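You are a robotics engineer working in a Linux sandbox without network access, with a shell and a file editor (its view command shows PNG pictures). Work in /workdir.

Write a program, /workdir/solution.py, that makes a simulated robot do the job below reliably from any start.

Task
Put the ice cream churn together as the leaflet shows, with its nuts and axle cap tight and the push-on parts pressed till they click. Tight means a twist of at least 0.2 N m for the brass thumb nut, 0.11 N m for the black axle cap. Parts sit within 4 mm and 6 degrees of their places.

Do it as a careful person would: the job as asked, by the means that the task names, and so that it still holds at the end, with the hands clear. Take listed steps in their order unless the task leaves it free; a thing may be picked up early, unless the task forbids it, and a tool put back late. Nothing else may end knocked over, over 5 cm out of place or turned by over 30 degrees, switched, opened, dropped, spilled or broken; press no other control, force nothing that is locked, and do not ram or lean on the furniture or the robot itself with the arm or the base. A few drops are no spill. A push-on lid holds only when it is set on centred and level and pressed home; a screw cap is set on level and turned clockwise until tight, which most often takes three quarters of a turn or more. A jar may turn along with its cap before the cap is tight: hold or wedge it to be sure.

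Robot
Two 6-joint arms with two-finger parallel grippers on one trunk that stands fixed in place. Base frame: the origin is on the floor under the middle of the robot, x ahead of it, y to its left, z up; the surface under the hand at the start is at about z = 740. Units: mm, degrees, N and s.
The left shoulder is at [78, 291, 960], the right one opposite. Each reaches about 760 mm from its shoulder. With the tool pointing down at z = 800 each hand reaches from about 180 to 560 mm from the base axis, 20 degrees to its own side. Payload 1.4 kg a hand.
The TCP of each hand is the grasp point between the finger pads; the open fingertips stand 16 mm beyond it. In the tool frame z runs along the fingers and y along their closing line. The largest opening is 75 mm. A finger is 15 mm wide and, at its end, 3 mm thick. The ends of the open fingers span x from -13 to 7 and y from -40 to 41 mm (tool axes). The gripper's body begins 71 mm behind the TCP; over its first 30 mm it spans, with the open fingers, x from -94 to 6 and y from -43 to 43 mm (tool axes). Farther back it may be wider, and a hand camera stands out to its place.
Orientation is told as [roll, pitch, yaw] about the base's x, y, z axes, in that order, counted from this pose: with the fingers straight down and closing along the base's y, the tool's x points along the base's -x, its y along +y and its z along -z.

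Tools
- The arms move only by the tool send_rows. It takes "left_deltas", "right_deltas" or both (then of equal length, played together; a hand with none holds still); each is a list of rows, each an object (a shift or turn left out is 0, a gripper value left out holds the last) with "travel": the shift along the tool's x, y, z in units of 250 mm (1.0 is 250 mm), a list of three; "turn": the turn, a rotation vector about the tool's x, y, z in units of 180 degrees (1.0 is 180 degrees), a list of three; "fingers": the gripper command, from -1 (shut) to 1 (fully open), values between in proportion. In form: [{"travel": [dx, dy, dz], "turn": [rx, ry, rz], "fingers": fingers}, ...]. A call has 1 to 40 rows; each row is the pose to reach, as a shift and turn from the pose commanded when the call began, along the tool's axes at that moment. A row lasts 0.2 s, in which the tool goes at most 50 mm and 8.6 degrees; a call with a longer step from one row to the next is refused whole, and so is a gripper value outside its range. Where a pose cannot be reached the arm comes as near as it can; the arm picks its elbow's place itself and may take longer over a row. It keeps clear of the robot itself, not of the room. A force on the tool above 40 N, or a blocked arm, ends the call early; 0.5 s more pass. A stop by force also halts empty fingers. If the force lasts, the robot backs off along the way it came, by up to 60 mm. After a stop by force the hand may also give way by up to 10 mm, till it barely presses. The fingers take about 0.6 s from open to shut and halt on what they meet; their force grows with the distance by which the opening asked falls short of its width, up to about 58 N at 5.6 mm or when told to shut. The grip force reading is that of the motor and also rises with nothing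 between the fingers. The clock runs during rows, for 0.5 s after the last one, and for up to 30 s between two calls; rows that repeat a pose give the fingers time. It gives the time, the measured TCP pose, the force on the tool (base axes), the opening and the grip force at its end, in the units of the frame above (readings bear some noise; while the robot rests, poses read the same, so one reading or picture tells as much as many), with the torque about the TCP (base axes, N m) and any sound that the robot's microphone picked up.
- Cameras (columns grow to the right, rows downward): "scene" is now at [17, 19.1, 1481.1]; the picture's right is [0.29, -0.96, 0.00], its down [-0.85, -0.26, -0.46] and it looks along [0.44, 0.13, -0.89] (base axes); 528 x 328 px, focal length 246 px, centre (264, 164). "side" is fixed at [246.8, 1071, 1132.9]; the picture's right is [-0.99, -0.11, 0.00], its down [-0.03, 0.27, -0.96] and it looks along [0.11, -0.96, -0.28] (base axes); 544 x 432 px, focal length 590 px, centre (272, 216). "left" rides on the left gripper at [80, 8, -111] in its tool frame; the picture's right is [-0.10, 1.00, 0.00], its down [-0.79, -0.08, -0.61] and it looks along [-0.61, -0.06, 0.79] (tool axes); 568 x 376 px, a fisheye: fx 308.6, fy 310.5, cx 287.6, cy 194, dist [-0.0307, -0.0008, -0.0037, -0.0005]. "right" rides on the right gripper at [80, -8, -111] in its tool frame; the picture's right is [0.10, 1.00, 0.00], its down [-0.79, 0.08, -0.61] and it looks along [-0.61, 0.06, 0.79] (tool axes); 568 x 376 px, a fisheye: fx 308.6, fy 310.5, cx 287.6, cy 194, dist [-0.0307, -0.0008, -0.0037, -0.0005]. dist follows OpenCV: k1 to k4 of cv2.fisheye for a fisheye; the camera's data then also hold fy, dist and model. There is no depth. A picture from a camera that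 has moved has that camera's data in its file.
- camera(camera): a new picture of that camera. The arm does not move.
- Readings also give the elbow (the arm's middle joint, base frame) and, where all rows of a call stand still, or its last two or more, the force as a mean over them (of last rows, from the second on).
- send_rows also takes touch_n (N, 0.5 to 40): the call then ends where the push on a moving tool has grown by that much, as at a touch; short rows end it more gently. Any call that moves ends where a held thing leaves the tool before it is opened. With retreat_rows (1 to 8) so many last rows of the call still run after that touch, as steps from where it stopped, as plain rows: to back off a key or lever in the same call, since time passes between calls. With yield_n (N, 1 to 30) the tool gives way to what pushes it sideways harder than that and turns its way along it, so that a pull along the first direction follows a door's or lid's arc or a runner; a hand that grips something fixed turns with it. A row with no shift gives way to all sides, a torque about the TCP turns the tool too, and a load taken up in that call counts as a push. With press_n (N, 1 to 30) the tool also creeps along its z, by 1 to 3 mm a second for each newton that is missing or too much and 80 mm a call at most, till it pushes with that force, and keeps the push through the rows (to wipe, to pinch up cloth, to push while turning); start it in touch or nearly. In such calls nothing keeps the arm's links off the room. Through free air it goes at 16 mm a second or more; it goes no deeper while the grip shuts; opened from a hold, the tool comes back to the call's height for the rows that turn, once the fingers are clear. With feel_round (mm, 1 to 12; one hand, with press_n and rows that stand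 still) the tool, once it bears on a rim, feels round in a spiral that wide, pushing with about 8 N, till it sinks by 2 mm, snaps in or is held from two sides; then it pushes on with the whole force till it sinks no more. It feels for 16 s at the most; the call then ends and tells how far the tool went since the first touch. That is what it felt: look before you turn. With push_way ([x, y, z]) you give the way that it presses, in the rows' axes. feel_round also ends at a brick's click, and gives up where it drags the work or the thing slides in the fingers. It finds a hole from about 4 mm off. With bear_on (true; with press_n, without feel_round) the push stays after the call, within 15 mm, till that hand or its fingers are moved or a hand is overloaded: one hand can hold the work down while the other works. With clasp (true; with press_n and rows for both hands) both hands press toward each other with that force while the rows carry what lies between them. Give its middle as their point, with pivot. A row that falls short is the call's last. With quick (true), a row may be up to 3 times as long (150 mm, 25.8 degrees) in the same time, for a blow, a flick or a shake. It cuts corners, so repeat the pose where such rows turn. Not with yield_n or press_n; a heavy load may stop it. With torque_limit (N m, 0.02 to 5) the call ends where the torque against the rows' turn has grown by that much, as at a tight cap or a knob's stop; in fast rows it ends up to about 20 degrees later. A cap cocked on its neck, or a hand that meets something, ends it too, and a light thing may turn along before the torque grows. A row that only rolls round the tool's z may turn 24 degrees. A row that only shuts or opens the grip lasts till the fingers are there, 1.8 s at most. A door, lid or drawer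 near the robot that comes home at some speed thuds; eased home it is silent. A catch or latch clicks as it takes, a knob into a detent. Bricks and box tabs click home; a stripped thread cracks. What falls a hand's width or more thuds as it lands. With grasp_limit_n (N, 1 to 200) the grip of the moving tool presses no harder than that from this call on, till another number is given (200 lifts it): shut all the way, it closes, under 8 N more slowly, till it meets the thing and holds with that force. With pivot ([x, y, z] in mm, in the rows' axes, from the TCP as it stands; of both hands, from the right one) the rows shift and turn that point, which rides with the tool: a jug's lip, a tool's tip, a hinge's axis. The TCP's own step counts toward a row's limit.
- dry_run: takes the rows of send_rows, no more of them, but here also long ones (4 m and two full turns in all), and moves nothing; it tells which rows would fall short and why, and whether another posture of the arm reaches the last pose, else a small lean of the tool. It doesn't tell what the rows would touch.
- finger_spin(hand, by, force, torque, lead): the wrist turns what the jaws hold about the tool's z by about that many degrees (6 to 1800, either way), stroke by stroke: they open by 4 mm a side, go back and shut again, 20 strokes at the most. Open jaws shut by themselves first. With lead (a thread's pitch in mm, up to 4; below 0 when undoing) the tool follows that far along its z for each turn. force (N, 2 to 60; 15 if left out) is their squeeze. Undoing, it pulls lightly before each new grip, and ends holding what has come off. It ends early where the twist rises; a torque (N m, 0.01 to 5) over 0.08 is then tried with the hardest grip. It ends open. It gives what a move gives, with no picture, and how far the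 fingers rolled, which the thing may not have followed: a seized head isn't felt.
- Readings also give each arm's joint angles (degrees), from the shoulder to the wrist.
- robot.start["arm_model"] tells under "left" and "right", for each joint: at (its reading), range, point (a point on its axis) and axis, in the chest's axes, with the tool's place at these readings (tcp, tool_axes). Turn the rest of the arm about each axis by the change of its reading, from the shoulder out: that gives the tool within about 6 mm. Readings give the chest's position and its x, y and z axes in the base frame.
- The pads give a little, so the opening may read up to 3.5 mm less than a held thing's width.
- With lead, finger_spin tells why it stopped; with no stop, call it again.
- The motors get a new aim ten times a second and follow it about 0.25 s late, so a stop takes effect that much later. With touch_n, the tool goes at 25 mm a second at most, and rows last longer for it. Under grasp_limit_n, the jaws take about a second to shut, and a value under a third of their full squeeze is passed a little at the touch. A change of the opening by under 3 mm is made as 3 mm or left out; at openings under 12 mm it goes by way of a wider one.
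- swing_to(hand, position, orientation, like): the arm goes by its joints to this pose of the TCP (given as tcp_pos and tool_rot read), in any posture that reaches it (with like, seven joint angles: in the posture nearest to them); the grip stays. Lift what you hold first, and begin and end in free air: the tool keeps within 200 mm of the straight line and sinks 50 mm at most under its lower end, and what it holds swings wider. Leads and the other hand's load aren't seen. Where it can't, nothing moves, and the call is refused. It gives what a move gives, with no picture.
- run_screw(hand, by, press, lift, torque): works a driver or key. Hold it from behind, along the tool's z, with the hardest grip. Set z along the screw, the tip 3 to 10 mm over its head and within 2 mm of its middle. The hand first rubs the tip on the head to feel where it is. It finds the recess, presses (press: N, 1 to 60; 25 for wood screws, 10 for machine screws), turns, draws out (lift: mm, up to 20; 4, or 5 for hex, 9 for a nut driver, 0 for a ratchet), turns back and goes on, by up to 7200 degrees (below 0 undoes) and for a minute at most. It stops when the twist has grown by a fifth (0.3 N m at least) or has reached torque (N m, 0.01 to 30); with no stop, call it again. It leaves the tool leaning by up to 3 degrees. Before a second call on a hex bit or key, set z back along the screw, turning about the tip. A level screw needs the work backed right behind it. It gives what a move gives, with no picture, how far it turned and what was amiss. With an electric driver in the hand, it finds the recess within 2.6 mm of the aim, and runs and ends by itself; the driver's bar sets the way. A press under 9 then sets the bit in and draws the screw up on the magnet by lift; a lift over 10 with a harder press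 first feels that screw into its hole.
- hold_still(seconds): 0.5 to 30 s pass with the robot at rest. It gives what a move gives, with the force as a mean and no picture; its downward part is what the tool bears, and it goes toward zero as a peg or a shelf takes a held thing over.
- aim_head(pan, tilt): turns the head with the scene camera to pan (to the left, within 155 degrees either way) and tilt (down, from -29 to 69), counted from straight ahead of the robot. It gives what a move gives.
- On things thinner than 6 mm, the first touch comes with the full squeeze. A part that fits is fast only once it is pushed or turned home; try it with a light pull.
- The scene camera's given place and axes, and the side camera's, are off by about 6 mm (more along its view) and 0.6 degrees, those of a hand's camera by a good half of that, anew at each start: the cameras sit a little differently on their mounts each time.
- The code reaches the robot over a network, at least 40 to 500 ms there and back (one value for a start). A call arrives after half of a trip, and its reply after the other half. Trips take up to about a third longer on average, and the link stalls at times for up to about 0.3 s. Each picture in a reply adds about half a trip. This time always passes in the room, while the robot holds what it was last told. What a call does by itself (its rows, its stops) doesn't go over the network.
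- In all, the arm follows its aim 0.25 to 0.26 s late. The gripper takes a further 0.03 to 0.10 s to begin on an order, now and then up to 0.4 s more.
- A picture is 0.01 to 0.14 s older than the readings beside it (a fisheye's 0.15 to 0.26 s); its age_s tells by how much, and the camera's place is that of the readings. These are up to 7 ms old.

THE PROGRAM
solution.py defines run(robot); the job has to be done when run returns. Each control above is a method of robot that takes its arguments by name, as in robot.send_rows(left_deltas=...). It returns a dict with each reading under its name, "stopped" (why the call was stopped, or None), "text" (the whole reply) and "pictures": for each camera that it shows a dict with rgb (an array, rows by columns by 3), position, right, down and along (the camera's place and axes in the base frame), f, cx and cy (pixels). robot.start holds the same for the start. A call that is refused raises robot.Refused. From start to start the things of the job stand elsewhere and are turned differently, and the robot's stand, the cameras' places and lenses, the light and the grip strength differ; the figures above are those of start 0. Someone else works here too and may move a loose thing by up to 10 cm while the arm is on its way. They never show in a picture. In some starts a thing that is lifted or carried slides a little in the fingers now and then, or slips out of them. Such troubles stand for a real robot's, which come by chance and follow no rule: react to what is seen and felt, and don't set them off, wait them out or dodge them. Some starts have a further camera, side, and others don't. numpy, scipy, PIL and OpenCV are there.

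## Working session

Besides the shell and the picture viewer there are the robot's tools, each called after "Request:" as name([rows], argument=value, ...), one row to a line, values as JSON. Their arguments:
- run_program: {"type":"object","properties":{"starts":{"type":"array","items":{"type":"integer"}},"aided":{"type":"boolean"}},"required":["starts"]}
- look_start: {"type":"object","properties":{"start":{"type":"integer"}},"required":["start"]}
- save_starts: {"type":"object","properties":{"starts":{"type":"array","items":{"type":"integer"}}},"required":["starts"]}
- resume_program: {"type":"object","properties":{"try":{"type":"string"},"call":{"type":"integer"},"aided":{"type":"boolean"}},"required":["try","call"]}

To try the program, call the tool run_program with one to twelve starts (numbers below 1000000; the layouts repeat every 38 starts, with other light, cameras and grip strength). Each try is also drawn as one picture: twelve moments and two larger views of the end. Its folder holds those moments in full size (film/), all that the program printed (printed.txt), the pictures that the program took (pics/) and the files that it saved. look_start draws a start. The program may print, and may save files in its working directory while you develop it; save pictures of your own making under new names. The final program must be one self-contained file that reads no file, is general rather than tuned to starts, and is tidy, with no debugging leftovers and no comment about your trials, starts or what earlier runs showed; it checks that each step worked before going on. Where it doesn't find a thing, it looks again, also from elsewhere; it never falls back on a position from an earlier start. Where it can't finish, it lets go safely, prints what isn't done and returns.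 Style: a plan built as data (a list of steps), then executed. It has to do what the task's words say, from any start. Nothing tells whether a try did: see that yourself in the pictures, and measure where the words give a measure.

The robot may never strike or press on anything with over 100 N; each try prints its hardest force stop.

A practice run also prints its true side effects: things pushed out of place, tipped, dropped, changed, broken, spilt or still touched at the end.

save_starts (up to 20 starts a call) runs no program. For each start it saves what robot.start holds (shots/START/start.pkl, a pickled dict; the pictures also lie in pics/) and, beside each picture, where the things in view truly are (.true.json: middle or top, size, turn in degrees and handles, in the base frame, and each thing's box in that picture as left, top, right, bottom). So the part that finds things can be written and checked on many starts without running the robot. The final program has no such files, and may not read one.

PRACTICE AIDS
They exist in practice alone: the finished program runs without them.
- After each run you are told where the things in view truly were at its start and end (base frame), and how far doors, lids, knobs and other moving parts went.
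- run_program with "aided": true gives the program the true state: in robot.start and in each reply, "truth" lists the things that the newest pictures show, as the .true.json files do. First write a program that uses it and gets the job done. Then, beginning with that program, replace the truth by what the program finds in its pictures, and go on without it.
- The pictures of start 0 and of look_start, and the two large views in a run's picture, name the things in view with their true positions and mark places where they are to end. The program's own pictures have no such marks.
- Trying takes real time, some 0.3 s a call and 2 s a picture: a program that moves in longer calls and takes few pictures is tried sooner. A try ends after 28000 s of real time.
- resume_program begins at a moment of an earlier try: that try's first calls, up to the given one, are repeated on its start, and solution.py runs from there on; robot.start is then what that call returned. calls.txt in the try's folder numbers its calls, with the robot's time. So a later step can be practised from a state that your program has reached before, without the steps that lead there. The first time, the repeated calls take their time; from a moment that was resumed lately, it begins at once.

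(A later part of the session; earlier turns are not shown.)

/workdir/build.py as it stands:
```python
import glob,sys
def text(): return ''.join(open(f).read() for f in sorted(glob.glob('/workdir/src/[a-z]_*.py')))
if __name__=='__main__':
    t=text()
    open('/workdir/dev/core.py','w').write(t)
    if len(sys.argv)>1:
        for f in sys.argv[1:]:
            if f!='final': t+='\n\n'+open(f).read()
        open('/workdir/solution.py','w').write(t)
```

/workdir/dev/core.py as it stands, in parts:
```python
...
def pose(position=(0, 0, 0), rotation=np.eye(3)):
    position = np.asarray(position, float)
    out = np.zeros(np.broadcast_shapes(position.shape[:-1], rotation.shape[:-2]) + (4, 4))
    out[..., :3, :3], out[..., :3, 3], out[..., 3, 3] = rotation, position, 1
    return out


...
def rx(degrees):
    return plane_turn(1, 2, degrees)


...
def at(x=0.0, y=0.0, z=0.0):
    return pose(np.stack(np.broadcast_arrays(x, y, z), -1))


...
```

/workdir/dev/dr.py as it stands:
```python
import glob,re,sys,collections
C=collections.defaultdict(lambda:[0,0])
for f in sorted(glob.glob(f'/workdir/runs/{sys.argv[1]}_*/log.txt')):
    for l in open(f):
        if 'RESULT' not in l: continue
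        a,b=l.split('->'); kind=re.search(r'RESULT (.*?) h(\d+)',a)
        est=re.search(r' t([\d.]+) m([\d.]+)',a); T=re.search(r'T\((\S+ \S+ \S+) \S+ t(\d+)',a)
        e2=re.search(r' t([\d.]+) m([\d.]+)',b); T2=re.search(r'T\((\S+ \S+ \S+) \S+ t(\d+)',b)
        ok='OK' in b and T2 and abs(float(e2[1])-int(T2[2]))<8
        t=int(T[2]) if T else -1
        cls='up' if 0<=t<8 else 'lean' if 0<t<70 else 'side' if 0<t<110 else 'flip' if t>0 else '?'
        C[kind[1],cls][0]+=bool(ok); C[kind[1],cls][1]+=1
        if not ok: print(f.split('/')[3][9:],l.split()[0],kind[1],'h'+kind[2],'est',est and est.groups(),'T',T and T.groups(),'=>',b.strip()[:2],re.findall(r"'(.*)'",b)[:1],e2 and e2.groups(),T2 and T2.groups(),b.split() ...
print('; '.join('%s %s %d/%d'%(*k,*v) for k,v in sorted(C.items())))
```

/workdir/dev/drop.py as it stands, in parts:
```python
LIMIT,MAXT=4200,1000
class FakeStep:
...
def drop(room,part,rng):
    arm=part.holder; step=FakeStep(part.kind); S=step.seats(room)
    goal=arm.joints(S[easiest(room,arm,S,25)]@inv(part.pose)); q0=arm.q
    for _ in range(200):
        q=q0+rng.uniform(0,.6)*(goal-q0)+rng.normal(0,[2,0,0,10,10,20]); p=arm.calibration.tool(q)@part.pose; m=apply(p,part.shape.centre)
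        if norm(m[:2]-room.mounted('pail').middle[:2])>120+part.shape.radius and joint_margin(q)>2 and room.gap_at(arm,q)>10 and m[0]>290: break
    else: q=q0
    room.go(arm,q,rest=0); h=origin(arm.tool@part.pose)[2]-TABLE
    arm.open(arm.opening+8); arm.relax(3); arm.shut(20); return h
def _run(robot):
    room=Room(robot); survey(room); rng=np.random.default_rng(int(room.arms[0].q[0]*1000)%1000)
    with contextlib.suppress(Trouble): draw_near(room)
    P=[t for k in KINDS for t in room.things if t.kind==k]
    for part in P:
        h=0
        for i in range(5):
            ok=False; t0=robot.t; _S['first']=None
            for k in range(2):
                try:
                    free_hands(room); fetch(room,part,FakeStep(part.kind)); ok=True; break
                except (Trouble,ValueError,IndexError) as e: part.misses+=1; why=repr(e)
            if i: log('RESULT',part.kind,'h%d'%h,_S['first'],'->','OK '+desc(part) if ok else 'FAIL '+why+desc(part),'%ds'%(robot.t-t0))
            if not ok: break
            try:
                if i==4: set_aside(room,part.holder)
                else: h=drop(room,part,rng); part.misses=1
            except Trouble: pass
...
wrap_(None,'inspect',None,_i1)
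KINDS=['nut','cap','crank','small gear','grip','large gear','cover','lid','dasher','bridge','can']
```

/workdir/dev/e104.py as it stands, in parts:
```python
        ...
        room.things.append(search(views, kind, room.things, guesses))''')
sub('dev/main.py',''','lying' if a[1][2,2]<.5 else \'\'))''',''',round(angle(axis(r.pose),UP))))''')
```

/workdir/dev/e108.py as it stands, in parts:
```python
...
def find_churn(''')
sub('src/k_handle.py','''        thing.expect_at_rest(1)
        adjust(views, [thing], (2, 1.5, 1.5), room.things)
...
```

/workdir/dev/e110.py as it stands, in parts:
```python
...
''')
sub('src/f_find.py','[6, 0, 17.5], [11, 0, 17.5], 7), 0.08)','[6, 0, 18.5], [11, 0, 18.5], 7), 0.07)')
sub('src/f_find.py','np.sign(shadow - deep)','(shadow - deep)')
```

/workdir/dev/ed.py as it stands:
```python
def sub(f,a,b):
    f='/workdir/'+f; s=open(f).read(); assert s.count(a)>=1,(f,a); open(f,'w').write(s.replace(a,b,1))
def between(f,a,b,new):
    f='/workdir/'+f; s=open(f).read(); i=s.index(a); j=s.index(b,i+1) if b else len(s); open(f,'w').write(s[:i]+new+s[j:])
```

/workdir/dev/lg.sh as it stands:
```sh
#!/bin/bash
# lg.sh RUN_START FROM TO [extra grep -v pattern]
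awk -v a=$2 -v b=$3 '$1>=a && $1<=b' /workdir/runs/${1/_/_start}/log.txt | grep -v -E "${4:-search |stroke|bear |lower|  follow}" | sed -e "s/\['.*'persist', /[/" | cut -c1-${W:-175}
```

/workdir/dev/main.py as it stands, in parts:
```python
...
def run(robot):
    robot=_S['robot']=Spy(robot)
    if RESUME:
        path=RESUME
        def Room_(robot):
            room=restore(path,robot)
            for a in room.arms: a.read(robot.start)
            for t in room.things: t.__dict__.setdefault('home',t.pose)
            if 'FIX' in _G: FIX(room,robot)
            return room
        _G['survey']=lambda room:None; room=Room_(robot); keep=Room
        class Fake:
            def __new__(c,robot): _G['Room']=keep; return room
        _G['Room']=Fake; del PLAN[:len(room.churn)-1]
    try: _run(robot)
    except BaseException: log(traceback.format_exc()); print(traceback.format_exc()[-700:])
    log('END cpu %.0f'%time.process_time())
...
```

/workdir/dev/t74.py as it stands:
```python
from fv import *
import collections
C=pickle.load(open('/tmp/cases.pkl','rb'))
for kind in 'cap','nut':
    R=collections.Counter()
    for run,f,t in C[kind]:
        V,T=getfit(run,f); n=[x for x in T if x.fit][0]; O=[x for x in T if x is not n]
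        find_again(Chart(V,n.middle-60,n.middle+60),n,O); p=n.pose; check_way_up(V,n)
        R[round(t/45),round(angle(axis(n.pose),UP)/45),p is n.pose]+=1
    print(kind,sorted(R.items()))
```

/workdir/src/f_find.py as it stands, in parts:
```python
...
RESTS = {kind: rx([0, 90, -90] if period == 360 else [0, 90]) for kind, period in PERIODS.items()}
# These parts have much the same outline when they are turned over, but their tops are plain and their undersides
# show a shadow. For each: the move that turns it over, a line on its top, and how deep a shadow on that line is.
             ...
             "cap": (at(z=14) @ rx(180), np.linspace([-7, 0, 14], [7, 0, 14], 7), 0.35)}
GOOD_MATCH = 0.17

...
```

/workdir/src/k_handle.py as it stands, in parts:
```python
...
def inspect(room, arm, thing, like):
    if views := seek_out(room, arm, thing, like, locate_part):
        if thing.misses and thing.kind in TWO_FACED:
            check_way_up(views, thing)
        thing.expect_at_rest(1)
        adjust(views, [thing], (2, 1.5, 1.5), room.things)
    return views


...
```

```bash
cd /workdir/dev && cat > e111.py <<'E'
from ed import *
between('src/f_find.py','# These parts have much the same outline','GOOD_MATCH = ','''# These parts have much the same outline when they are turned over; a plain face is the top. For each: the move
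# that turns it over, a line on its top, and how deep a shadow along that line tells of the underside.
TWO_FACED = {"nut": (at(z=21) @ rx(180), np.linspace([6, 0, 18.5], [11, 0, 18.5], 7), 0.07),
             "cap": (at(z=14) @ rx(180), np.linspace([-7, 0, 14], [7, 0, 14], 7), 0.35),
             "small gear": (at(z=10) @ rx(180), np.linspace([6, 0, 10], [10, 0, 10], 7), 9)}
''')
sub('src/k_handle.py','if thing.misses and thing.kind in TWO_FACED:','if thing.kind in TWO_FACED and (thing.misses or thing.pose[2, 2] < 0.7):')
sub('dev/drop.py',"KINDS=['nut','cap','crank','small gear','grip','large gear','cover','lid','dasher','bridge','can']","KINDS=['can','dasher','lid','bridge','cap','nut','small gear','crank']")
sub('dev/drop.py','LIMIT,MAXT=4200','LIMIT,MAXT=5000')
sub('dev/drop.py','[2,0,0,10,10,20]','[2,0,0,7,7,20]')
sub('dev/drop.py','for k in range(2):','for k in range(3):\n                if robot.t-t0>400: break')
sub('dev/main.py','print(traceback.format_exc()[-700:])','print(traceback.format_exc()[-60:])')
E
python3 e111.py; cd ..; awk 'length>120{print FILENAME":"FNR}' src/*.py; python3 build.py dev/hooks.py dev/main.py dev/drop.py; cd dev; python3 t74.py
```

```text
cap [((0, 0, False), 4), ((0, 0, True), 19), ((2, 2, True), 7), ((4, 4, False), 4), ((4, 4, True), 3)]
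nut [((0, 0, True), 39), ((1, 1, True), 4), ((2, 2, False), 1), ((2, 2, True), 13), ((3, 3, False), 3), ((3, 3, True), 1), ((4, 4, False), 2), ((4, 4, True), 2)]
```

Request:
run_program(starts=[120,121,123,125,129,131], aided=true)

```text
start 120: the program ran to its end; ended at 5004 s after 2225 calls; force stops 0; side effects: none; picture: runs/047_start120/film.png
truly, at the start (base frame, mm): wooden churn pail middle [397.0, 111.0, 815.0], turned 31.0 degrees; cream can middle [487.0, 473.0, 799.0], turned 98.0 degrees; white dasher middle [467.0, 353.0, 817.0], turned 8.0 degrees; can lid middle [369.0, 408.0, 759.0], turned -95.0 degrees; green gear bridge middle [220.0, 482.0, 774.0], turned -80.0 degrees; large yellow gear middle [309.0, -181.0, 762.0], turned -86.0 degrees; brass thumb nut middle [448.0, -339.0, 755.0], turned 156.0 degrees; brass thumb nut middle [211.0, -263.0, 755.0], turned -141.0 degrees; small orange gear middle [243.0, -319.0, 753.0], turned -86.0 degrees; clear gear cover middle [319.0, -280.0, 757.0], turned -86.0 degrees; green crank middle [397.0, -156.0, 760.0], turned -99.0 degrees; black axle cap middle [398.0, -303.0, 756.0], turned -86.0 degrees; red crank grip middle [538.0, -99.0, 751.0], turned 22.0 degrees; blue gear board middle [339.0, -247.0, 745.0], turned -86.0 degrees; grey can board middle [377.0, 408.0, 747.0], turned -95.0 degrees
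truly, at the end (base frame, mm): wooden churn pail middle [369.0, 95.0, 815.0], turned 42.0 degrees; cream can middle [452.0, -21.0, 782.0], turned 83.0 degrees; white dasher middle [212.0, -66.0, 810.0], turned -30.0 degrees; can lid middle [387.0, 610.0, 751.0], turned -145.0 degrees; green gear bridge middle [448.0, 326.0, 776.0], turned -144.0 degrees; large yellow gear middle [308.0, -181.0, 762.0], turned -86.0 degrees; brass thumb nut middle [610.0, -256.0, 747.0], turned 68.0 degrees; brass thumb nut middle [211.0, -263.0, 755.0], turned -141.0 degrees; small orange gear middle [243.0, -319.0, 753.0], turned -86.0 degrees; clear gear cover middle [314.0, -280.0, 757.0], turned -84.0 degrees; green crank middle [398.0, -149.0, 760.0], turned -105.0 degrees; black axle cap middle [438.0, -274.0, 756.0], turned 140.0 degrees; red crank grip middle [538.0, -99.0, 751.0], turned 22.0 degrees; grey can board middle [377.0, 408.0, 747.0], turned -95.0 degrees; blue gear board middle [338.0, -247.0, 745.0], turned -86.0 degrees
        ^^^^^^^^^^^^^^^^^^^^^^^^^^^^^
SystemExit: dev limit

start 121: the program ran to its end; ended at 5000 s after 2545 calls; force stops 0; side effects: none; picture: runs/047_start121/film.png
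truly, at the start (base frame, mm): wooden churn pail middle [370.0, 183.0, 815.0], turned -79.0 degrees; cream can middle [535.0, 554.0, 798.0], turned -108.0 degrees; white dasher middle [507.0, 427.0, 817.0], turned 140.0 degrees; can lid middle [423.0, 527.0, 759.0], turned -108.0 degrees; green gear bridge middle [325.0, 597.0, 780.0], turned 73.0 degrees; large yellow gear middle [372.0, -86.0, 762.0], turned -95.0 degrees; brass thumb nut middle [236.0, 0.0, 747.0], turned -5.0 degrees; brass thumb nut middle [303.0, -40.0, 755.0], turned -140.0 degrees; small orange gear middle [283.0, -245.0, 753.0], turned -147.0 degrees; clear gear cover middle [366.0, -185.0, 757.0], turned -95.0 degrees; green crank middle [450.0, -114.0, 760.0], turned -5.0 degrees; black axle cap middle [441.0, -220.0, 756.0], turned -95.0 degrees; red crank grip middle [526.0, -122.0, 761.0], turned 174.0 degrees; blue gear board middle [391.0, -156.0, 745.0], turned -95.0 degrees; grey can board middle [431.0, 525.0, 747.0], turned -108.0 degrees
truly, at the end (base frame, mm): wooden churn pail middle [310.0, 124.0, 815.0], turned -114.0 degrees; cream can middle [939.0, 690.0, 782.0], turned -149.0 degrees; white dasher middle [546.0, 70.0, 768.0], turned -6.0 degrees; can lid middle [495.0, 82.0, 777.0], turned -102.0 degrees; green gear bridge middle [451.0, 311.0, 765.0], turned -39.0 degrees; large yellow gear middle [372.0, -86.0, 762.0], turned -95.0 degrees; brass thumb nut middle [236.0, 0.0, 747.0], turned -5.0 degrees; brass thumb nut middle [451.0, -262.0, 762.0], turned -62.0 degrees; small orange gear middle [283.0, -245.0, 753.0], turned -147.0 degrees; clear gear cover middle [366.0, -185.0, 757.0], turned -95.0 degrees; green crank middle [450.0, -114.0, 760.0], turned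 -5.0 degrees; black axle cap middle [440.0, -448.0, 752.0], turned -141.0 degrees; red crank grip middle [525.0, -124.0, 760.0], turned -114.0 degrees; churn leaflet middle [690.0, 69.0, 873.0], turned -94.0 degrees; blue gear board middle [391.0, -156.0, 745.0], turned -95.0 degrees; grey can board middle [431.0, 525.0, 747.0], turned -108.0 degrees
        ^^^^^^^^^^^^^^^^^^^^^^^^^^^^^
SystemExit: dev limit

start 123: the program ran to its end; ended at 5006 s after 1995 calls; force stops 0; side effects: none; picture: runs/047_start123/film.png
truly, at the start (base frame, mm): wooden churn pail middle [540.0, 97.0, 815.0], turned -66.0 degrees; cream can middle [600.0, 459.0, 798.0], turned -99.0 degrees; white dasher middle [581.0, 341.0, 817.0], turned -99.0 degrees; can lid middle [494.0, 415.0, 759.0], turned -99.0 degrees; green gear bridge middle [365.0, 479.0, 777.0], turned -116.0 degrees; large yellow gear middle [449.0, -169.0, 762.0], turned -88.0 degrees; brass thumb nut middle [353.0, -136.0, 755.0], turned -10.0 degrees; brass thumb nut middle [348.0, -307.0, 755.0], turned -61.0 degrees; small orange gear middle [394.0, -181.0, 753.0], turned -83.0 degrees; clear gear cover middle [454.0, -268.0, 757.0], turned -88.0 degrees; green crank middle [529.0, -188.0, 760.0], turned 2.0 degrees; black axle cap middle [516.0, -295.0, 756.0], turned -12.0 degrees; red crank grip middle [594.0, -282.0, 760.0], turned 126.0 degrees; grey can board middle [501.0, 414.0, 747.0], turned -99.0 degrees; blue gear board middle [476.0, -236.0, 745.0], turned -88.0 degrees
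truly, at the end (base frame, mm): wooden churn pail middle [361.0, 29.0, 815.0], turned -68.0 degrees; cream can middle [615.0, 223.0, 781.0], turned -10.0 degrees; white dasher middle [433.0, 195.0, 768.0], turned 148.0 degrees; can lid middle [502.0, 269.0, 781.0], turned -117.0 degrees; green gear bridge middle [489.0, 358.0, 774.0], turned -147.0 degrees; large yellow gear middle [449.0, -169.0, 762.0], turned -89.0 degrees; brass thumb nut middle [353.0, -136.0, 755.0], turned -10.0 degrees; brass thumb nut middle [348.0, -307.0, 755.0], turned -61.0 degrees; small orange gear middle [394.0, -181.0, 753.0], turned -83.0 degrees; clear gear cover middle [454.0, -268.0, 757.0], turned -89.0 degrees; green crank middle [529.0, -188.0, 760.0], turned 2.0 degrees; black axle cap middle [508.0, -239.0, 756.0], turned -112.0 degrees; red crank grip middle [594.0, -282.0, 760.0], turned 126.0 degrees; blue gear board middle [476.0, -236.0, 745.0], turned -88.0 degrees; churn leaflet middle [819.0, -43.0, 873.0], turned -81.0 degrees; grey can board middle [501.0, 414.0, 747.0], turned -99.0 degrees
        ^^^^^^^^^^^^^^^^^^^^^^^^^^^^^
SystemExit: dev limit

start 125: the program ran to its end; ended at 5029 s after 2638 calls; force stops 1, the hardest at 40 N; side effects: churn nut2 on the floor; picture: runs/047_start125/film.png
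truly, at the start (base frame, mm): wooden churn pail middle [409.0, 38.0, 815.0], turned 31.0 degrees; cream can middle [545.0, 472.0, 798.0], turned -80.0 degrees; white dasher middle [530.0, 227.0, 809.0], turned -87.0 degrees; can lid middle [459.0, 396.0, 759.0], turned -80.0 degrees; green gear bridge middle [346.0, 366.0, 780.0], turned 100.0 degrees; large yellow gear middle [398.0, -158.0, 762.0], turned -89.0 degrees; brass thumb nut middle [471.0, -329.0, 755.0], turned -20.0 degrees; brass thumb nut middle [291.0, -213.0, 755.0], turned 90.0 degrees; small orange gear middle [344.0, -322.0, 753.0], turned -111.0 degrees; clear gear cover middle [402.0, -257.0, 757.0], turned -89.0 degrees; green crank middle [478.0, -179.0, 760.0], turned 1.0 degrees; black axle cap middle [332.0, -265.0, 756.0], turned -163.0 degrees; red crank grip middle [613.0, -56.0, 751.0], turned 12.0 degrees; blue gear board middle [424.0, -226.0, 745.0], turned -89.0 degrees
truly, at the end (base frame, mm): wooden churn pail middle [409.0, 38.0, 815.0], turned 31.0 degrees; cream can middle [628.0, 247.0, 781.0], turned -52.0 degrees; white dasher middle [544.0, 97.0, 768.0], turned 73.0 degrees; can lid middle [318.0, 641.0, 751.0], turned -141.0 degrees; green gear bridge middle [483.0, 259.0, 774.0], turned 108.0 degrees; large yellow gear middle [401.0, -159.0, 762.0], turned -91.0 degrees; brass thumb nut middle [435.0, -439.0, 747.0], turned -3.0 degrees; brass thumb nut middle [490.0, 505.0, 14.0], turned 77.0 degrees; small orange gear middle [391.0, -513.0, 745.0], turned 37.0 degrees; clear gear cover middle [402.0, -257.0, 757.0], turned -89.0 degrees; green crank middle [322.0, -106.0, 758.0], turned -89.0 degrees; black axle cap middle [287.0, 35.0, 748.0], turned -36.0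 degrees; red crank grip middle [613.0, -56.0, 751.0], turned 12.0 degrees; blue gear board middle [424.0, -226.0, 745.0], turned -89.0 degrees; grey can board middle [467.0, 398.0, 747.0], turned -80.0 degrees
        ^^^^^^^^^^^^^^^^^^^^^^^^^^^^^
SystemExit: dev limit

start 129: the program ran to its end; ended at 4001 s after 1877 calls; force stops 0; side effects: churn bridge is still touched; picture: runs/047_start129/film.png
truly, at the start (base frame, mm): wooden churn pail middle [568.0, 202.0, 815.0], turned 123.0 degrees; cream can middle [727.0, 524.0, 795.0], turned 120.0 degrees; white dasher middle [606.0, 413.0, 817.0], turned -97.0 degrees; can lid middle [487.0, 410.0, 759.0], turned -178.0 degrees; green gear bridge middle [379.0, 374.0, 775.0], turned 82.0 degrees; large yellow gear middle [471.0, -69.0, 762.0], turned -98.0 degrees; brass thumb nut middle [361.0, -134.0, 755.0], turned 155.0 degrees; brass thumb nut middle [367.0, -185.0, 755.0], turned 74.0 degrees; small orange gear middle [545.0, -188.0, 753.0], turned 130.0 degrees; clear gear cover middle [460.0, -168.0, 757.0], turned -98.0 degrees; green crank middle [547.0, -102.0, 760.0], turned -8.0 degrees; black axle cap middle [574.0, -249.0, 756.0], turned 56.0 degrees; red crank grip middle [702.0, -130.0, 751.0], turned -28.0 degrees; blue gear board middle [487.0, -140.0, 745.0], turned -98.0 degrees
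truly, at the end (base frame, mm):

start 131: the program ran to its end; ended at 5001 s after 2584 calls; force stops 0; side effects: churn can on the floor; picture: runs/047_start131/film.png
truly, at the start (base frame, mm): wooden churn pail middle [500.0, 61.0, 815.0], turned -142.0 degrees; cream can middle [619.0, 439.0, 798.0], turned -91.0 degrees; white dasher middle [618.0, 319.0, 817.0], turned -91.0 degrees; can lid middle [520.0, 381.0, 759.0], turned -91.0 degrees; green gear bridge middle [394.0, 455.0, 778.0], turned -111.0 degrees; large yellow gear middle [452.0, -150.0, 762.0], turned -91.0 degrees; brass thumb nut middle [385.0, -154.0, 755.0], turned 180.0 degrees; brass thumb nut middle [368.0, -254.0, 755.0], turned 154.0 degrees; small orange gear middle [378.0, -300.0, 753.0], turned -150.0 degrees; clear gear cover middle [454.0, -249.0, 757.0], turned -91.0 degrees; green crank middle [532.0, -173.0, 760.0], turned -1.0 degrees; black axle cap middle [510.0, -302.0, 756.0], turned 92.0 degrees; red crank grip middle [594.0, -301.0, 760.0], turned -36.0 degrees; blue gear board middle [476.0, -218.0, 745.0], turned -91.0 degrees; grey can board middle [528.0, 380.0, 747.0], turned -91.0 degrees
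truly, at the end (base frame, mm): wooden churn pail middle [385.0, 29.0, 815.0], turned -143.0 degrees; cream can middle [-147.0, -368.0, 50.0], turned -152.0 degrees; white dasher middle [434.0, -443.0, 777.0], turned -180.0 degrees; can lid middle [449.0, 190.0, 751.0], turned -165.0 degrees; green gear bridge middle [493.0, 247.0, 776.0], turned -155.0 degrees; large yellow gear middle [412.0, -132.0, 762.0], turned -131.0 degrees; brass thumb nut middle [367.0, 551.0, 754.0], turned 36.0 degrees; brass thumb nut middle [455.0, 137.0, 750.0], turned -99.0 degrees; small orange gear middle [333.0, 703.0, 752.0], turned 45.0 degrees; clear gear cover middle [454.0, -249.0, 757.0], turned -91.0 degrees; green crank middle [537.0, -174.0, 760.0], turned -14.0 degrees; black axle cap middle [332.0, 167.0, 748.0], turned 180.0 degrees; red crank grip middle [592.0, -304.0, 760.0], turned -121.0 degrees; blue gear board middle [476.0, -218.0, 745.0], turned -91.0 degrees; churn leaflet middle [823.0, -18.0, 873.0], turned -89.0 degrees; grey can board middle [528.0, 380.0, 747.0], turned -91.0 degrees
        ^^^^^^^^^^^^^^^^^^^^^^^^^^^^^
SystemExit: dev limit
```

```bash
cd /workdir && python3 dev/dr.py 047 | tr -d "'(),"
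```

```text
120 451 can h163 est 90.1 0.36 T 428 -20 781 90 => FA [no hand can take the can to its place] 90.5 0.53 452 -21 781 90 399s
121 700 can h0 est 1.3 0.49 T 939 690 782 90 => FA [no hand can take the can to its place] 92.4 0.49 939 690 782 90 1163s
121 1535 dasher h58 est 0.0 0.49 T 503 57 768 90 => FA [no hand can take the dasher to its place] 97.9 0.49 503 57 768 90 955s
121 1836 lid h136 est 111.5 0.47 T 495 82 777 49 => FA [the lid has moved] 89.9 0.10 495 82 777 49 406s
123 428 can h107 est 89.9 0.45 T 580 212 782 90 => FA [the fingers missed the can] 90.1 0.43 613 223 781 90 450s
123 922 dasher h109 est 0.0 0.52 T 435 228 768 90 => FA [no hand can take the dasher to its place] 90.4 0.52 435 228 768 90 1202s
123 1474 lid h84 est 88.3 0.52 T 494 272 782 39 => FA [no hand can take the lid to its place] 78.4 0.52 494 272 782 39 1261s
123 1871 cap h142 est 178.9 0.44 T 453 -202 756 180 => OK [] 56.2 0.17 424 -455 785 179 309s
125 405 can h106 est 89.2 0.50 T 624 248 782 90 => FA [no hand can take the can to its place] 89.2 0.46 624 248 782 90 336s
125 895 dasher h50 est 0.0 0.50 T 544 97 768 90 => FA [no hand can take the dasher to its place] 90.7 0.50 544 97 768 90 937s
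125 1470 cap h82 est 177.7 0.72 T 295 -70 748 180 => FA [there is no place to look from] 23.1 0.52 287 35 748 0 231s
125 2057 nut h55 est 0.0 0.41 T 435 -439 747 0 => FA [the nut is nowhere to be seen] 0.0 0.41 435 -439 747 0 436s
125 2168 small gear h40 est 7.7 0.60 T 402 -334 755 171 => OK [] 7.8 0.54 404 -335 794 171 159s
125 2191 small gear h126 est 0.3 0.45 T 438 -182 753 180 => OK [] 0.6 0.48 439 -181 793 180 34s
125 2561 crank h92 est 16.3 0.42 T 356 -116 752 164 => OK [] 16.7 0.00 355 -115 799 164 178s
129 567 can h65 est 89.5 0.36 T 677 34 781 90 => FA [the fingers missed the can] 89.6 0.38 692 81 781 90 388s
129 1348 dasher h65 est 0.0 0.25 T 421 298 768 90 => FA [no hand can take the dasher to its place] 99.5 0.25 421 298 768 90 937s
129 1726 lid h106 est 1.4 0.30 T 524 258 751 180 => FA [the fingers missed the lid] 1.6 0.29 467 282 751 180 655s
129 1847 bridge h35 est None T None => FA [there is no place for the bridge] 6.8 0.27 517 295 772 3 14s
131 655 can h95 est 0.0 0.48 T -147 -368 50 0 => FA [the can is nowhere to be seen] 0.0 0.48 -147 -368 50 0 402s
131 1066 dasher h106 est 0.0 0.58 T 694 125 768 90 => FA [no hand can take the dasher to its place] 90.8 0.54 434 -443 777 90 814s
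131 2233 nut h110 est 0.3 0.51 T 474 91 747 0 => OK [] 10.7 0.47 473 91 777 2 158s
131 2436 small gear h158 est 0.9 0.58 T 356 -155 753 180 => OK [] 1.0 0.49 356 -153 783 180 170s
bridge ? 0/1; bridge lean 1/1; bridge up 20/20; can lean 4/4; can side 5/10; can up 3/4; cap flip 3/5; cap lean 1/1; cap side 1/1; cap up 12/12; crank flip 0/1; crank lean 1/1; dasher lean 2/2; dasher side 3/8; dasher up 2/2; lid flip 0/1; lid lean 3/5; lid up 15/15; nut flip 5/5; nut lean 2/2; nut side 2/2; nut up 8/10; small gear flip 0/3; small gear side 1/1; small gear up 4/4
```

```bash
cd /workdir; W=170 dev/lg.sh 047_129 1815 1850 'search |True|False|bear' | head -14; echo; W=170 dev/lg.sh 047_125 1425 1470 'search |True|False|bear' | tail -8; echo; W=150 dev/lg.sh 047_125 1800 2057 'search |True|False|bear' | head -12; grep -n "40 N\|force" runs/047_start125/log.txt | cut -c1-260 | head -3
```

```text
1821  3841  plan left cost 2.6 hold (10, 0, 8.5) tilt 10 direct
1828  3884  inspect bridge (518.1 296.1 774.0 y102 t14.5 m0.44) T(520 296 774 y102 t14)
1828  3884  plan left cost 2.8 hold (25, 0, 8.5) tilt 10 direct
1835  3901  hold bridge (518.0 296.1 774.0 y102 t14.5 m0.44) T(517 295 772 y104 t3) lock 0.39 off [-0.96  0.52 -0.96] 52.5
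1837  3904  picked [ 0.1 -0.4 -0.1  4.8  0.8 -1.5] far 1.9 m 0.27
1837  3904 RESULT bridge h118  (518.3 295.9 774.4 y102 t14.5 m0.48) T(520 296 774 y102 t14) -> OK bridge (518.0 295.4 806.9 y104 t10.3 m0.27) T(517 295 772 y104 t3) 186s
1843  3918 !! trouble the bridge sits badly in the fingers ['_run_code', '<module>', 'run', '_run', 'free_hands', 'set_aside', 'put_down', 'easiest']
1843  3918 !! trouble the bridge sits badly in the fingers ['_run_code', '<module>', 'run', '_run', 'free_hands', 'set_aside', 'put_down', 'easiest']
1843  3918 !! trouble the bridge sits badly in the fingers ['_run_code', '<module>', 'run', '_run', 'free_hands', 'set_aside', 'put_down', 'easiest']
1843  3918 !! trouble the bridge sits badly in the fingers ['_run_code', '<module>', 'run', '_run', 'free_hands', 'set_aside', 'put_down', 'easiest']
1843  3918 !! trouble there is no place for the bridge ['_run_module_as_main', '_run_code', '<module>', 'run', '_run', 'free_hands', 'set_aside']
1845  3923 !! trouble the bridge sits badly in the fingers ['_run_code', '<module>', 'run', '_run', 'free_hands', 'set_aside', 'put_down', 'easiest']
1845  3923 !! trouble the bridge sits badly in the fingers ['_run_code', '<module>', 'run', '_run', 'free_hands', 'set_aside', 'put_down', 'easiest']
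1845  3923 !! trouble the bridge sits badly in the fingers ['_run_code', '<module>', 'run', '_run', 'free_hands', 'set_aside', 'put_down', 'easiest']

1467  2813       said ['stops so far: 1, the hardest at 40 N']
1468  2814       said ['stops so far: 1, the hardest at 40 N']
1469  2818       said ['stops so far: 1, the hardest at 40 N']
1469  2818  plan right cost 3.6 hold (0, 0, 8) tilt 15 direct
1470  2820       said ['stops so far: 1, the hardest at 40 N']
1470  2820 !! trouble there is no place to look from ['_run', 'fetch', 'inspect', 'seek_out', 'look_at', 'viewpoints']
1470  2820 RESULT cap h82  (294.0 -71.5 749.8 y-7 t177.7 m0.72) T(295 -70 748 y-3 t180) -> FAIL Trouble('there is no place to look from')cap (286.8 30.6 751.5 y28 t23.1 m
1470  2820  release None

1801  3411       said ['stops so far: 1, the hardest at 40 N']
1802  3411  plan right cost 3.0 hold (0, 0, 9) tilt 15 direct
1803  3442       said ['stops so far: 1, the hardest at 40 N']
1804  3445       said ['stops so far: 1, the hardest at 40 N']
1806  3449       said ['stops so far: 1, the hardest at 40 N']
1808  3452       said ['stops so far: 1, the hardest at 40 N']
1809  3452  inspect nut (301.2 -74.0 749.1 y8 t0.6 m0.48) T(303 -72 747 y-174 t0)
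1809  3452  plan right cost 2.9 hold (0, 0, 9) tilt 20 direct
1810  3456       said ['stops so far: 1, the hardest at 40 N']
1811  3458       said ['stops so far: 1, the hardest at 40 N']
1813  3460       said ['stops so far: 1, the hardest at 40 N']
1814  3463       said ['stops so far: 1, the hardest at 40 N']
684:1418  2722       said ['stops so far: 1, the hardest at 40 N', 'stopped in row 1 (right hand): the force on the tool passed its limit at 40 N (the readings are from after the stop); the commanded pose is now the measured o
685:1419  2723       said ['stops so far: 1, the hardest at 40 N']
686:1420  2724       said ['stops so far: 1, the hardest at 40 N']
```

```bash
cd /workdir && wc -l src/*.py && cat src/k_handle.py src/m_plan.py
```

```text
   133 src/a_geom.py
   111 src/b_kin.py
   133 src/c_view.py
   204 src/d_shape.py
   163 src/e_fit.py
   307 src/f_find.py
   189 src/g_arm.py
   160 src/h_room.py
    61 src/i_survey.py
   228 src/j_grasp.py
   256 src/k_handle.py
   233 src/l_mount.py
   119 src/m_plan.py
  2297 total


# ---------------------------------------------------------------- picking up and putting down

SLIP = 25  # How much lower a part is taken to hang when the fingers have lost it and caught it again.


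def marks_of(thing):
    points = thing.shape.outline(thing.shape.centre + 300 * thing.pose[2, :3] + 1)[0]
    return apply(thing.pose, points[::len(points) // 20 + 1])


def locate_part(room, thing, views, reach):
    return find_again(Chart(views, thing.middle - reach, thing.middle + reach), thing, room.others(thing))


def locate_churn(room, pail, views, reach):
    """Measures all that is mounted, after a search if the pail has been moved. Tells whether it is there."""
    def locked():
        if np.median([lock_on(view, room.churn, room.things) for view in views]) > 0.28:
            return True
        for view in views:
            view.place(np.zeros(6))
        return False

    if not locked():
        shift = find_churn(Chart(views, pail.middle - reach, pail.middle + reach), room.churn)
        room.shift_churn(shift)
        if not locked():
            room.shift_churn(inv(shift))
            return False
    for view in views:
        view.scatter = View.SCATTER
    for reaches in (2,), (3, 2, 1.5):
        respin(views, room.churn, room.things, 50)
        for thing in room.churn:
            if thing.kind in SPINNING:
                respin(views, [thing], room.things, PERIODS[thing.kind])
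            place = thing.step.seats(room)[0] if thing.step else level(pail.pose, TABLE)
            thing.expect(pose(origin(place)) @ rz(heading(axis(thing.pose, 0))), SEATED)
        adjust(views, room.churn, reaches, room.things)
    return True


def seek_out(room, arm, thing, like, locate):
    """Finds a thing near where it was last seen and returns close views of it, or None.
    Where it has gone, looks again from farther off."""
    extra = 0
    room.make_way(arm)
    arm.open(Arm.WIDEST)
    for _ in range(5):
        middle = thing.middle
        views = room.look_at(arm, marks_of(thing), 150 + thing.shape.radius + extra, 3, like)
        if not locate(room, thing, views, thing.shape.radius + 70 + extra):
            if extra > 150:
                break
            extra += 100
        elif extra or norm(thing.middle - middle) > 25:
            extra = 0
        else:
            return views
    return None


def inspect(room, arm, thing, like):
    if views := seek_out(room, arm, thing, like, locate_part):
        if thing.kind in TWO_FACED and (thing.misses or thing.pose[2, 2] < 0.7):
            check_way_up(views, thing)
        thing.expect_at_rest(1)
        adjust(views, [thing], (2, 1.5, 1.5), room.things)
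    return views


def inspect_churn(room, arm):
    if views := seek_out(room, arm, room.mounted("pail"), arm.q, locate_churn):
        return views
    raise Trouble("the pail is nowhere to be seen")


def take_hold(room, thing, grasp, views):
    """Brings the open fingers to a part, with a last look from close by, and shuts them on it."""
    arm, group = grasp.arm, room.churn if thing.mounted else [thing]
    arm.open(grasp.hold.width + grasp.hold.slack + 16)
    room.go(arm, arm.joints(thing.pose @ grasp.tool @ at(z=-32)), rest=3)
    view, match = arm.look(), thing.match
    if lock_on(view, group, room.things) < 0.5 * match and thing.sightings > 30:
        raise Trouble(f"the {thing.kind} has moved")
    if not thing.mounted:
        view.scatter = 1.5 * View.SCATTER
        thing.expect_at_rest(1)
        adjust(views + [view], [thing], (2, 1.5), room.things)
    arm.steer_by(view)
    tool, free_lags = thing.pose @ grasp.tool, arm.lags.copy()
    arm.slide(tool, 0.2)
    for within in np.arange(1.5, 5, 0.5):
        arm.settle(tool, PAD, 0.6, tries=1)
        if there := norm(apply(arm.tool, PAD) - apply(tool, PAD)) < within:
            break
    arm.lags = free_lags
    if not there:
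        raise Trouble(f"the fingers did not get to the {thing.kind}")
    arm.shut(grasp.hold.force)
    if not grasp.hold.met(arm.opening):
        raise Trouble(f"the fingers missed the {thing.kind}")


def fit_in_hand(room, thing, view):
    """Fits a held part to a view, searching more widely if it matches worse than before. The farther it
    would have slid, the better it has to match. Returns how far it is off its expected place, along the
    camera's ray and across."""
    mount, usual, found = view.arm.calibration.mount, thing.match, []
    for spread in IN_HAND, (6, 0.3, 6, 2, 12, 2):
        start = thing.pose
        for move in likely_moves(view, [thing], room.things, spread, inv(mount) @ pose(PAD)):
            thing.pose = mount @ move @ inv(mount) @ start
            adjust([view], [thing], (3, 2, 1.5), room.things, steady=True)
            slid = norm(origin((thing.pose - thing.expected) @ thing.frame))
            found.append((thing.match * 0.92 ** len(found) * np.exp(-(slid / 14) ** 2), thing.match, thing.pose))
        _, thing.match, thing.pose = max(found, key=lambda fit: fit[0])
        if thing.match > 0.7 * usual:
            break
    off = thing.middle - apply(thing.expected, thing.shape.centre)
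    return dot(off, thing.ray), norm(np.cross(off, thing.ray))


def lift(room, arm):
    """Lifts the held part, but lets go again if something hangs on to it. A nut or cap that hangs on to
    the churn has caught on its thread."""
    thing, low = arm.held, arm.q
    room.rise(arm)
    if arm.reply[arm.name + "_contact_force"][2] < (-10 if thing.kind in WEIGHTS else -4.7):
        arm.lead(low, 0.1)
        release(room, arm)
        thing.mounted = thing.kind in ("nut", "cap") and thing.middle[2] > room.mounted("pail").middle[2]
        raise Trouble(f"something came along with the {thing.kind}")


def pick(room, thing, grasp, views):
    arm = grasp.arm
    take_hold(room, thing, grasp, views)
    off = (apply(inv(arm.tool) @ thing.pose @ grasp.tool, PAD) - PAD) * [1, 0, 1]
    arm.held, thing.holder, thing.hold, thing.farther = thing, arm, grasp.hold, 0
    if origin(thing.pose)[2] < BOARD + 30:
        thing.home = thing.pose
    thing.pose = pose(off) @ inv(grasp.tool)
    thing.expect(thing.pose, IN_HAND, grasp.tool @ pose(PAD))
    thing.farther = np.clip(fit_in_hand(room, thing, arm.look())[0], -3.5, 3.5)
    thing.pose = pose(-thing.farther * thing.ray) @ thing.pose
    thing.expect(thing.pose, IN_HAND, thing.frame)
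    lift(room, arm)


def follow(room, thing, view):
    """Measures a held part again, since it may have slid in the fingers. A small shift that shows
    only in its size is not to be trusted."""
    if not thing.hold.met(view.opening):
        raise Trouble(f"the {thing.kind} has slipped")
    along, across = fit_in_hand(room, thing, view)
    if across < 1.2 and abs(along) < 3.5:
        thing.pose = pose(-along * thing.ray) @ thing.pose


def release(room, arm):
    """Eases off, opens the fingers and lifts them clear."""
    arm.relax()
    if thing := arm.held:
        thing.pose, thing.holder, arm.held = arm.tool @ thing.pose, None, None
    arm.open(arm.opening + 12)
    room.rise(arm)


def easiest(room, arm, ends, rise):
    """Which of the ends the held part is best taken to."""
    tools = ends @ inv(arm.held.pose)
    gaps = room.clearance(arm, tools, arm.opening + 8, ["table"], load=False)
    ease = np.minimum(arm.margin(tools, rise), 3 * (gaps + 2))
    if ease.max() <= 0:
        raise Trouble(f"the {arm.held.kind} sits badly in the fingers")
    return (10 / np.maximum(ease, 0.01) + blindness(room, tools)).argmin()


def put_down(room, arm, ends):
    """Sets the held part on the table. One that has slipped in the fingers is lowered till it is felt to stand."""
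    thing = arm.held
    end = ends[easiest(room, arm, ends, 22)]
    room.go(arm, arm.joints(at(z=22) @ end @ inv(thing.pose)), rest=3)
    if firm := thing.hold.met(arm.opening):
        follow(room, thing, arm.look())
    for tool in at(z=[0] if firm else np.arange(10, -SLIP - 1, -7)) @ end @ inv(thing.pose):
        arm.slide(tool, 0.1)
        if origin(arm.tool - tool)[2] > 8:
            break
    arm.bear(1.5)
    release(room, arm)


def set_aside(room, arm):
    """Stands the held part on a free spot, or else puts it back or lays it down."""
    def on_spots(rest, more):
        return (pose(free_spots(room, thing, more))[:, None] @ resting(thing.kind, rz(ROUND) @ rest)).reshape(-1, 4, 4)

    thing = arm.held
    for ends in on_spots(UPRIGHT, 0), on_spots(UPRIGHT, 60), thing.home[None], on_spots(LYING, 60):
        with contextlib.suppress(Trouble):
            if len(ends) and arm.held:
                put_down(room, arm, ends)
    if arm.held:
        raise Trouble(f"there is no place for the {thing.kind}")


def fetch(room, thing, step):
    """Takes a part in a grasp that can set it on its seat, by way of the table if need be.
    Where it has been moved, other parts may have been moved too."""
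    seats = step.seats(room)
    for _ in range(6):
        grasp, middle = plan_move(room, thing, seats, step.rise, room.arms), thing.middle
        arm = grasp.arm or min(room.arms, key=lambda arm: norm(arm.base - middle[:2]))
        views = inspect(room, arm, thing, arm.joints(thing.pose @ grasp.tool) if grasp.arm else arm.q)
        loose = [other for other in room.things if other.kind in HOLDS and not other.mounted]
        if not views:
            if thing not in survey_again(room, loose):
                raise Trouble(f"the {thing.kind} is nowhere to be seen")
        elif norm(thing.middle - middle) > 25 and len(loose) > 1:
            survey_again(room, [other for other in loose if other is not thing])
        elif (grasp := plan_move(room, thing, seats, step.rise, [arm])).arm:
            pick(room, thing, grasp, views)
            if grasp.ends is seats:
                return
            put_down(room, arm, grasp.ends)
    raise Trouble(f"no hand can take the {thing.kind} to its place")


def draw_near(room):
    """Drags the pail to where the hands can work on it, if it stands badly."""
    pail = room.mounted("pail")
    if norm(pail.middle - room.workplace) > 25 and (goal := better_pail_place(room)) is not None:
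        if arm := plan_grasp(room, pail, pail.pose, goal[None], 20, room.arms).arm:
            drag(room, arm, pail, goal)
    room.workplace = pail.middle


def drag(room, arm, pail, goal):
    start, views = pail.middle, inspect_churn(room, arm)
    grasp = plan_grasp(room, pail, pail.pose, goal[None], 20, [arm])
    if norm(pail.middle - start) > 10 or not grasp.arm:
        raise Trouble("the pail has moved")
    take_hold(room, pail, grasp, views)
    tool = inv(pail.pose) @ arm.tool
    goal[2, 3] = pail.pose[2, 3]
    arm.lead(arm.joints(pail.pose @ twist(np.linspace(0, untwist(inv(pail.pose) @ goal), 12)[1:]) @ tool), 0.12)
    for _ in range(4):
        if norm(origin(arm.tool @ inv(tool)) - origin(goal)) > 10:
            arm.glide(arm.aim + 0.6 * (arm.joints(goal @ tool) - arm.q), 0.1)
    room.shift_churn(level(arm.tool @ inv(tool), TABLE) @ inv(level(pail.pose, TABLE)))
    release(room, arm)
    inspect_churn(room, arm)


# ---------------------------------------------------------------- the plan

@dataclass(frozen=True)
class Gate:
    """The top of a peg or a hole, at `x` and `z` on a mounted part. A part that comes within `play`
    of its middle slides on by `travel`. Where its yaw counts too, that acts on this `lever`."""
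    on: str
    x: float
    z: float
    play: float
    travel: float
    lever: float = 0

    @property
    def swings(self):
        return self.on in SPINNING and self.x != 0

    def place(self, room):
        return level(room.mounted(self.on).pose @ at(self.x, 0, self.z))


@dataclass(frozen=True)
class Step:
    """A part comes from `rise` above its seat, passes the gates and sits `depth` below the last one.
    There it may stand `loose` and need centring, have to `click`, or have to be screwed down a thread
    of this `pitch` to a `torque` (N m)."""
    part: str
    gates: list
    depth: float
    rise: float
    yaws: tuple = ROUND
    loose: bool = False
    click: bool = False
    pitch: float = 0
    torque: float = 0

    def seats(self, room):
        return self.gates[-1].place(room) @ at(z=-self.depth) @ rz(self.yaws)


PLAN = [
    Step("can", [Gate("pail", 0, 18, 2, 8)], depth=8, rise=112, loose=True),
    Step("dasher", [Gate("can", 0, 100, 1.5, 96)], depth=96, rise=108, loose=True),
    Step("lid", [Gate("dasher", 0, 138.6, 1, 42), Gate("can", 0, 100, 1.5, 6)], depth=6, rise=60),
    Step("bridge", [Gate("pail", 0, 150, 1, 20, lever=90)], depth=20, rise=34, yaws=ACROSS),
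    Step("nut", [Gate("pail", 90, 150, 0.9, 4.5)], depth=12, rise=25, pitch=1.25, torque=0.2),
    Step("nut", [Gate("pail", -90, 150, 0.9, 4.5)], depth=12, rise=25, pitch=1.25, torque=0.2),
    Step("small gear", [Gate("dasher", 0, 138.6, 0.9, 7)], depth=10.6, rise=23, click=True),
    Step("large gear", [Gate("bridge", 36, 49.6, 0.9, 37)], depth=37.6, rise=50),
    Step("cover", [Gate("bridge", 22, 12, 1.2, 3, lever=40)], depth=4, rise=52, yaws=(0,), click=True),
    Step("crank", [Gate("bridge", 36, 40, 0.9, 9)], depth=12, rise=33, yaws=(-90, -100, -80), click=True),
    Step("cap", [Gate("bridge", 36, 49.6, 0.9, 4.6)], depth=8.6, rise=21, pitch=1, torque=0.11),
    Step("grip", [Gate("crank", 60, 24, 0.9, 11)], depth=14, rise=26, click=True),
]
ATTEMPTS = 6


def free_hands(room):
    """After a trouble: lifts each hand that was at work, and sets aside what it still holds."""
    for arm in room.arms:
        if part := arm.held:
            arm.relax(rest=10)
        if part and not part.mounted and arm.opening > 1:
            if not part.hold.met(arm.opening):
                part.pose = pose(rotate(inv(arm.tool), -SLIP * UP)) @ part.expected
            lift(room, arm)
            set_aside(room, arm)
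        elif norm(arm.q - Arm.PARKED) > 5:
            release(room, arm)
            if part and not part.mounted:
                part.pose = at(*part.middle[:2]) @ resting(part.kind, UPRIGHT)


def recover(room):
    free_hands(room)
    inspect_churn(room, room.busy_arm)


def carry_out(room, step, part):
    if not part.mounted:
        if part.misses < ATTEMPTS / 2:
            draw_near(room)
        fetch(room, part, step)
        Fitting(room, part.holder, step).run()
    if step.torque:
        Screwing(room, part, step).run()
    check_seat(room, part, step)


def persist(room, step):
    """Carries a step out, recovering from troubles and trying again."""
    part = next(thing for thing in room.things if thing.kind == step.part and not thing.mounted)
    while part.misses < ATTEMPTS:
        try:
            if part.misses:
                recover(room)
            return carry_out(room, step, part)
        except MISHAPS as trouble:
            print(f"{step.part}: {trouble}")
            part.misses += 1
    raise Trouble(f"the {step.part} could not be fitted")


def run(robot):
    room, left = Room(robot), list(PLAN)
    try:
        survey(room)
        while left:
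            persist(room, left[0])
            left.pop(0)
        print("The churn is put together.")
    except MISHAPS as trouble:
        print(f"Stopped: {trouble}. Not done: {', '.join(step.part for step in left)}.")
        with contextlib.suppress(*MISHAPS):
            free_hands(room)
    with contextlib.suppress(*MISHAPS):
        room.make_way()
```

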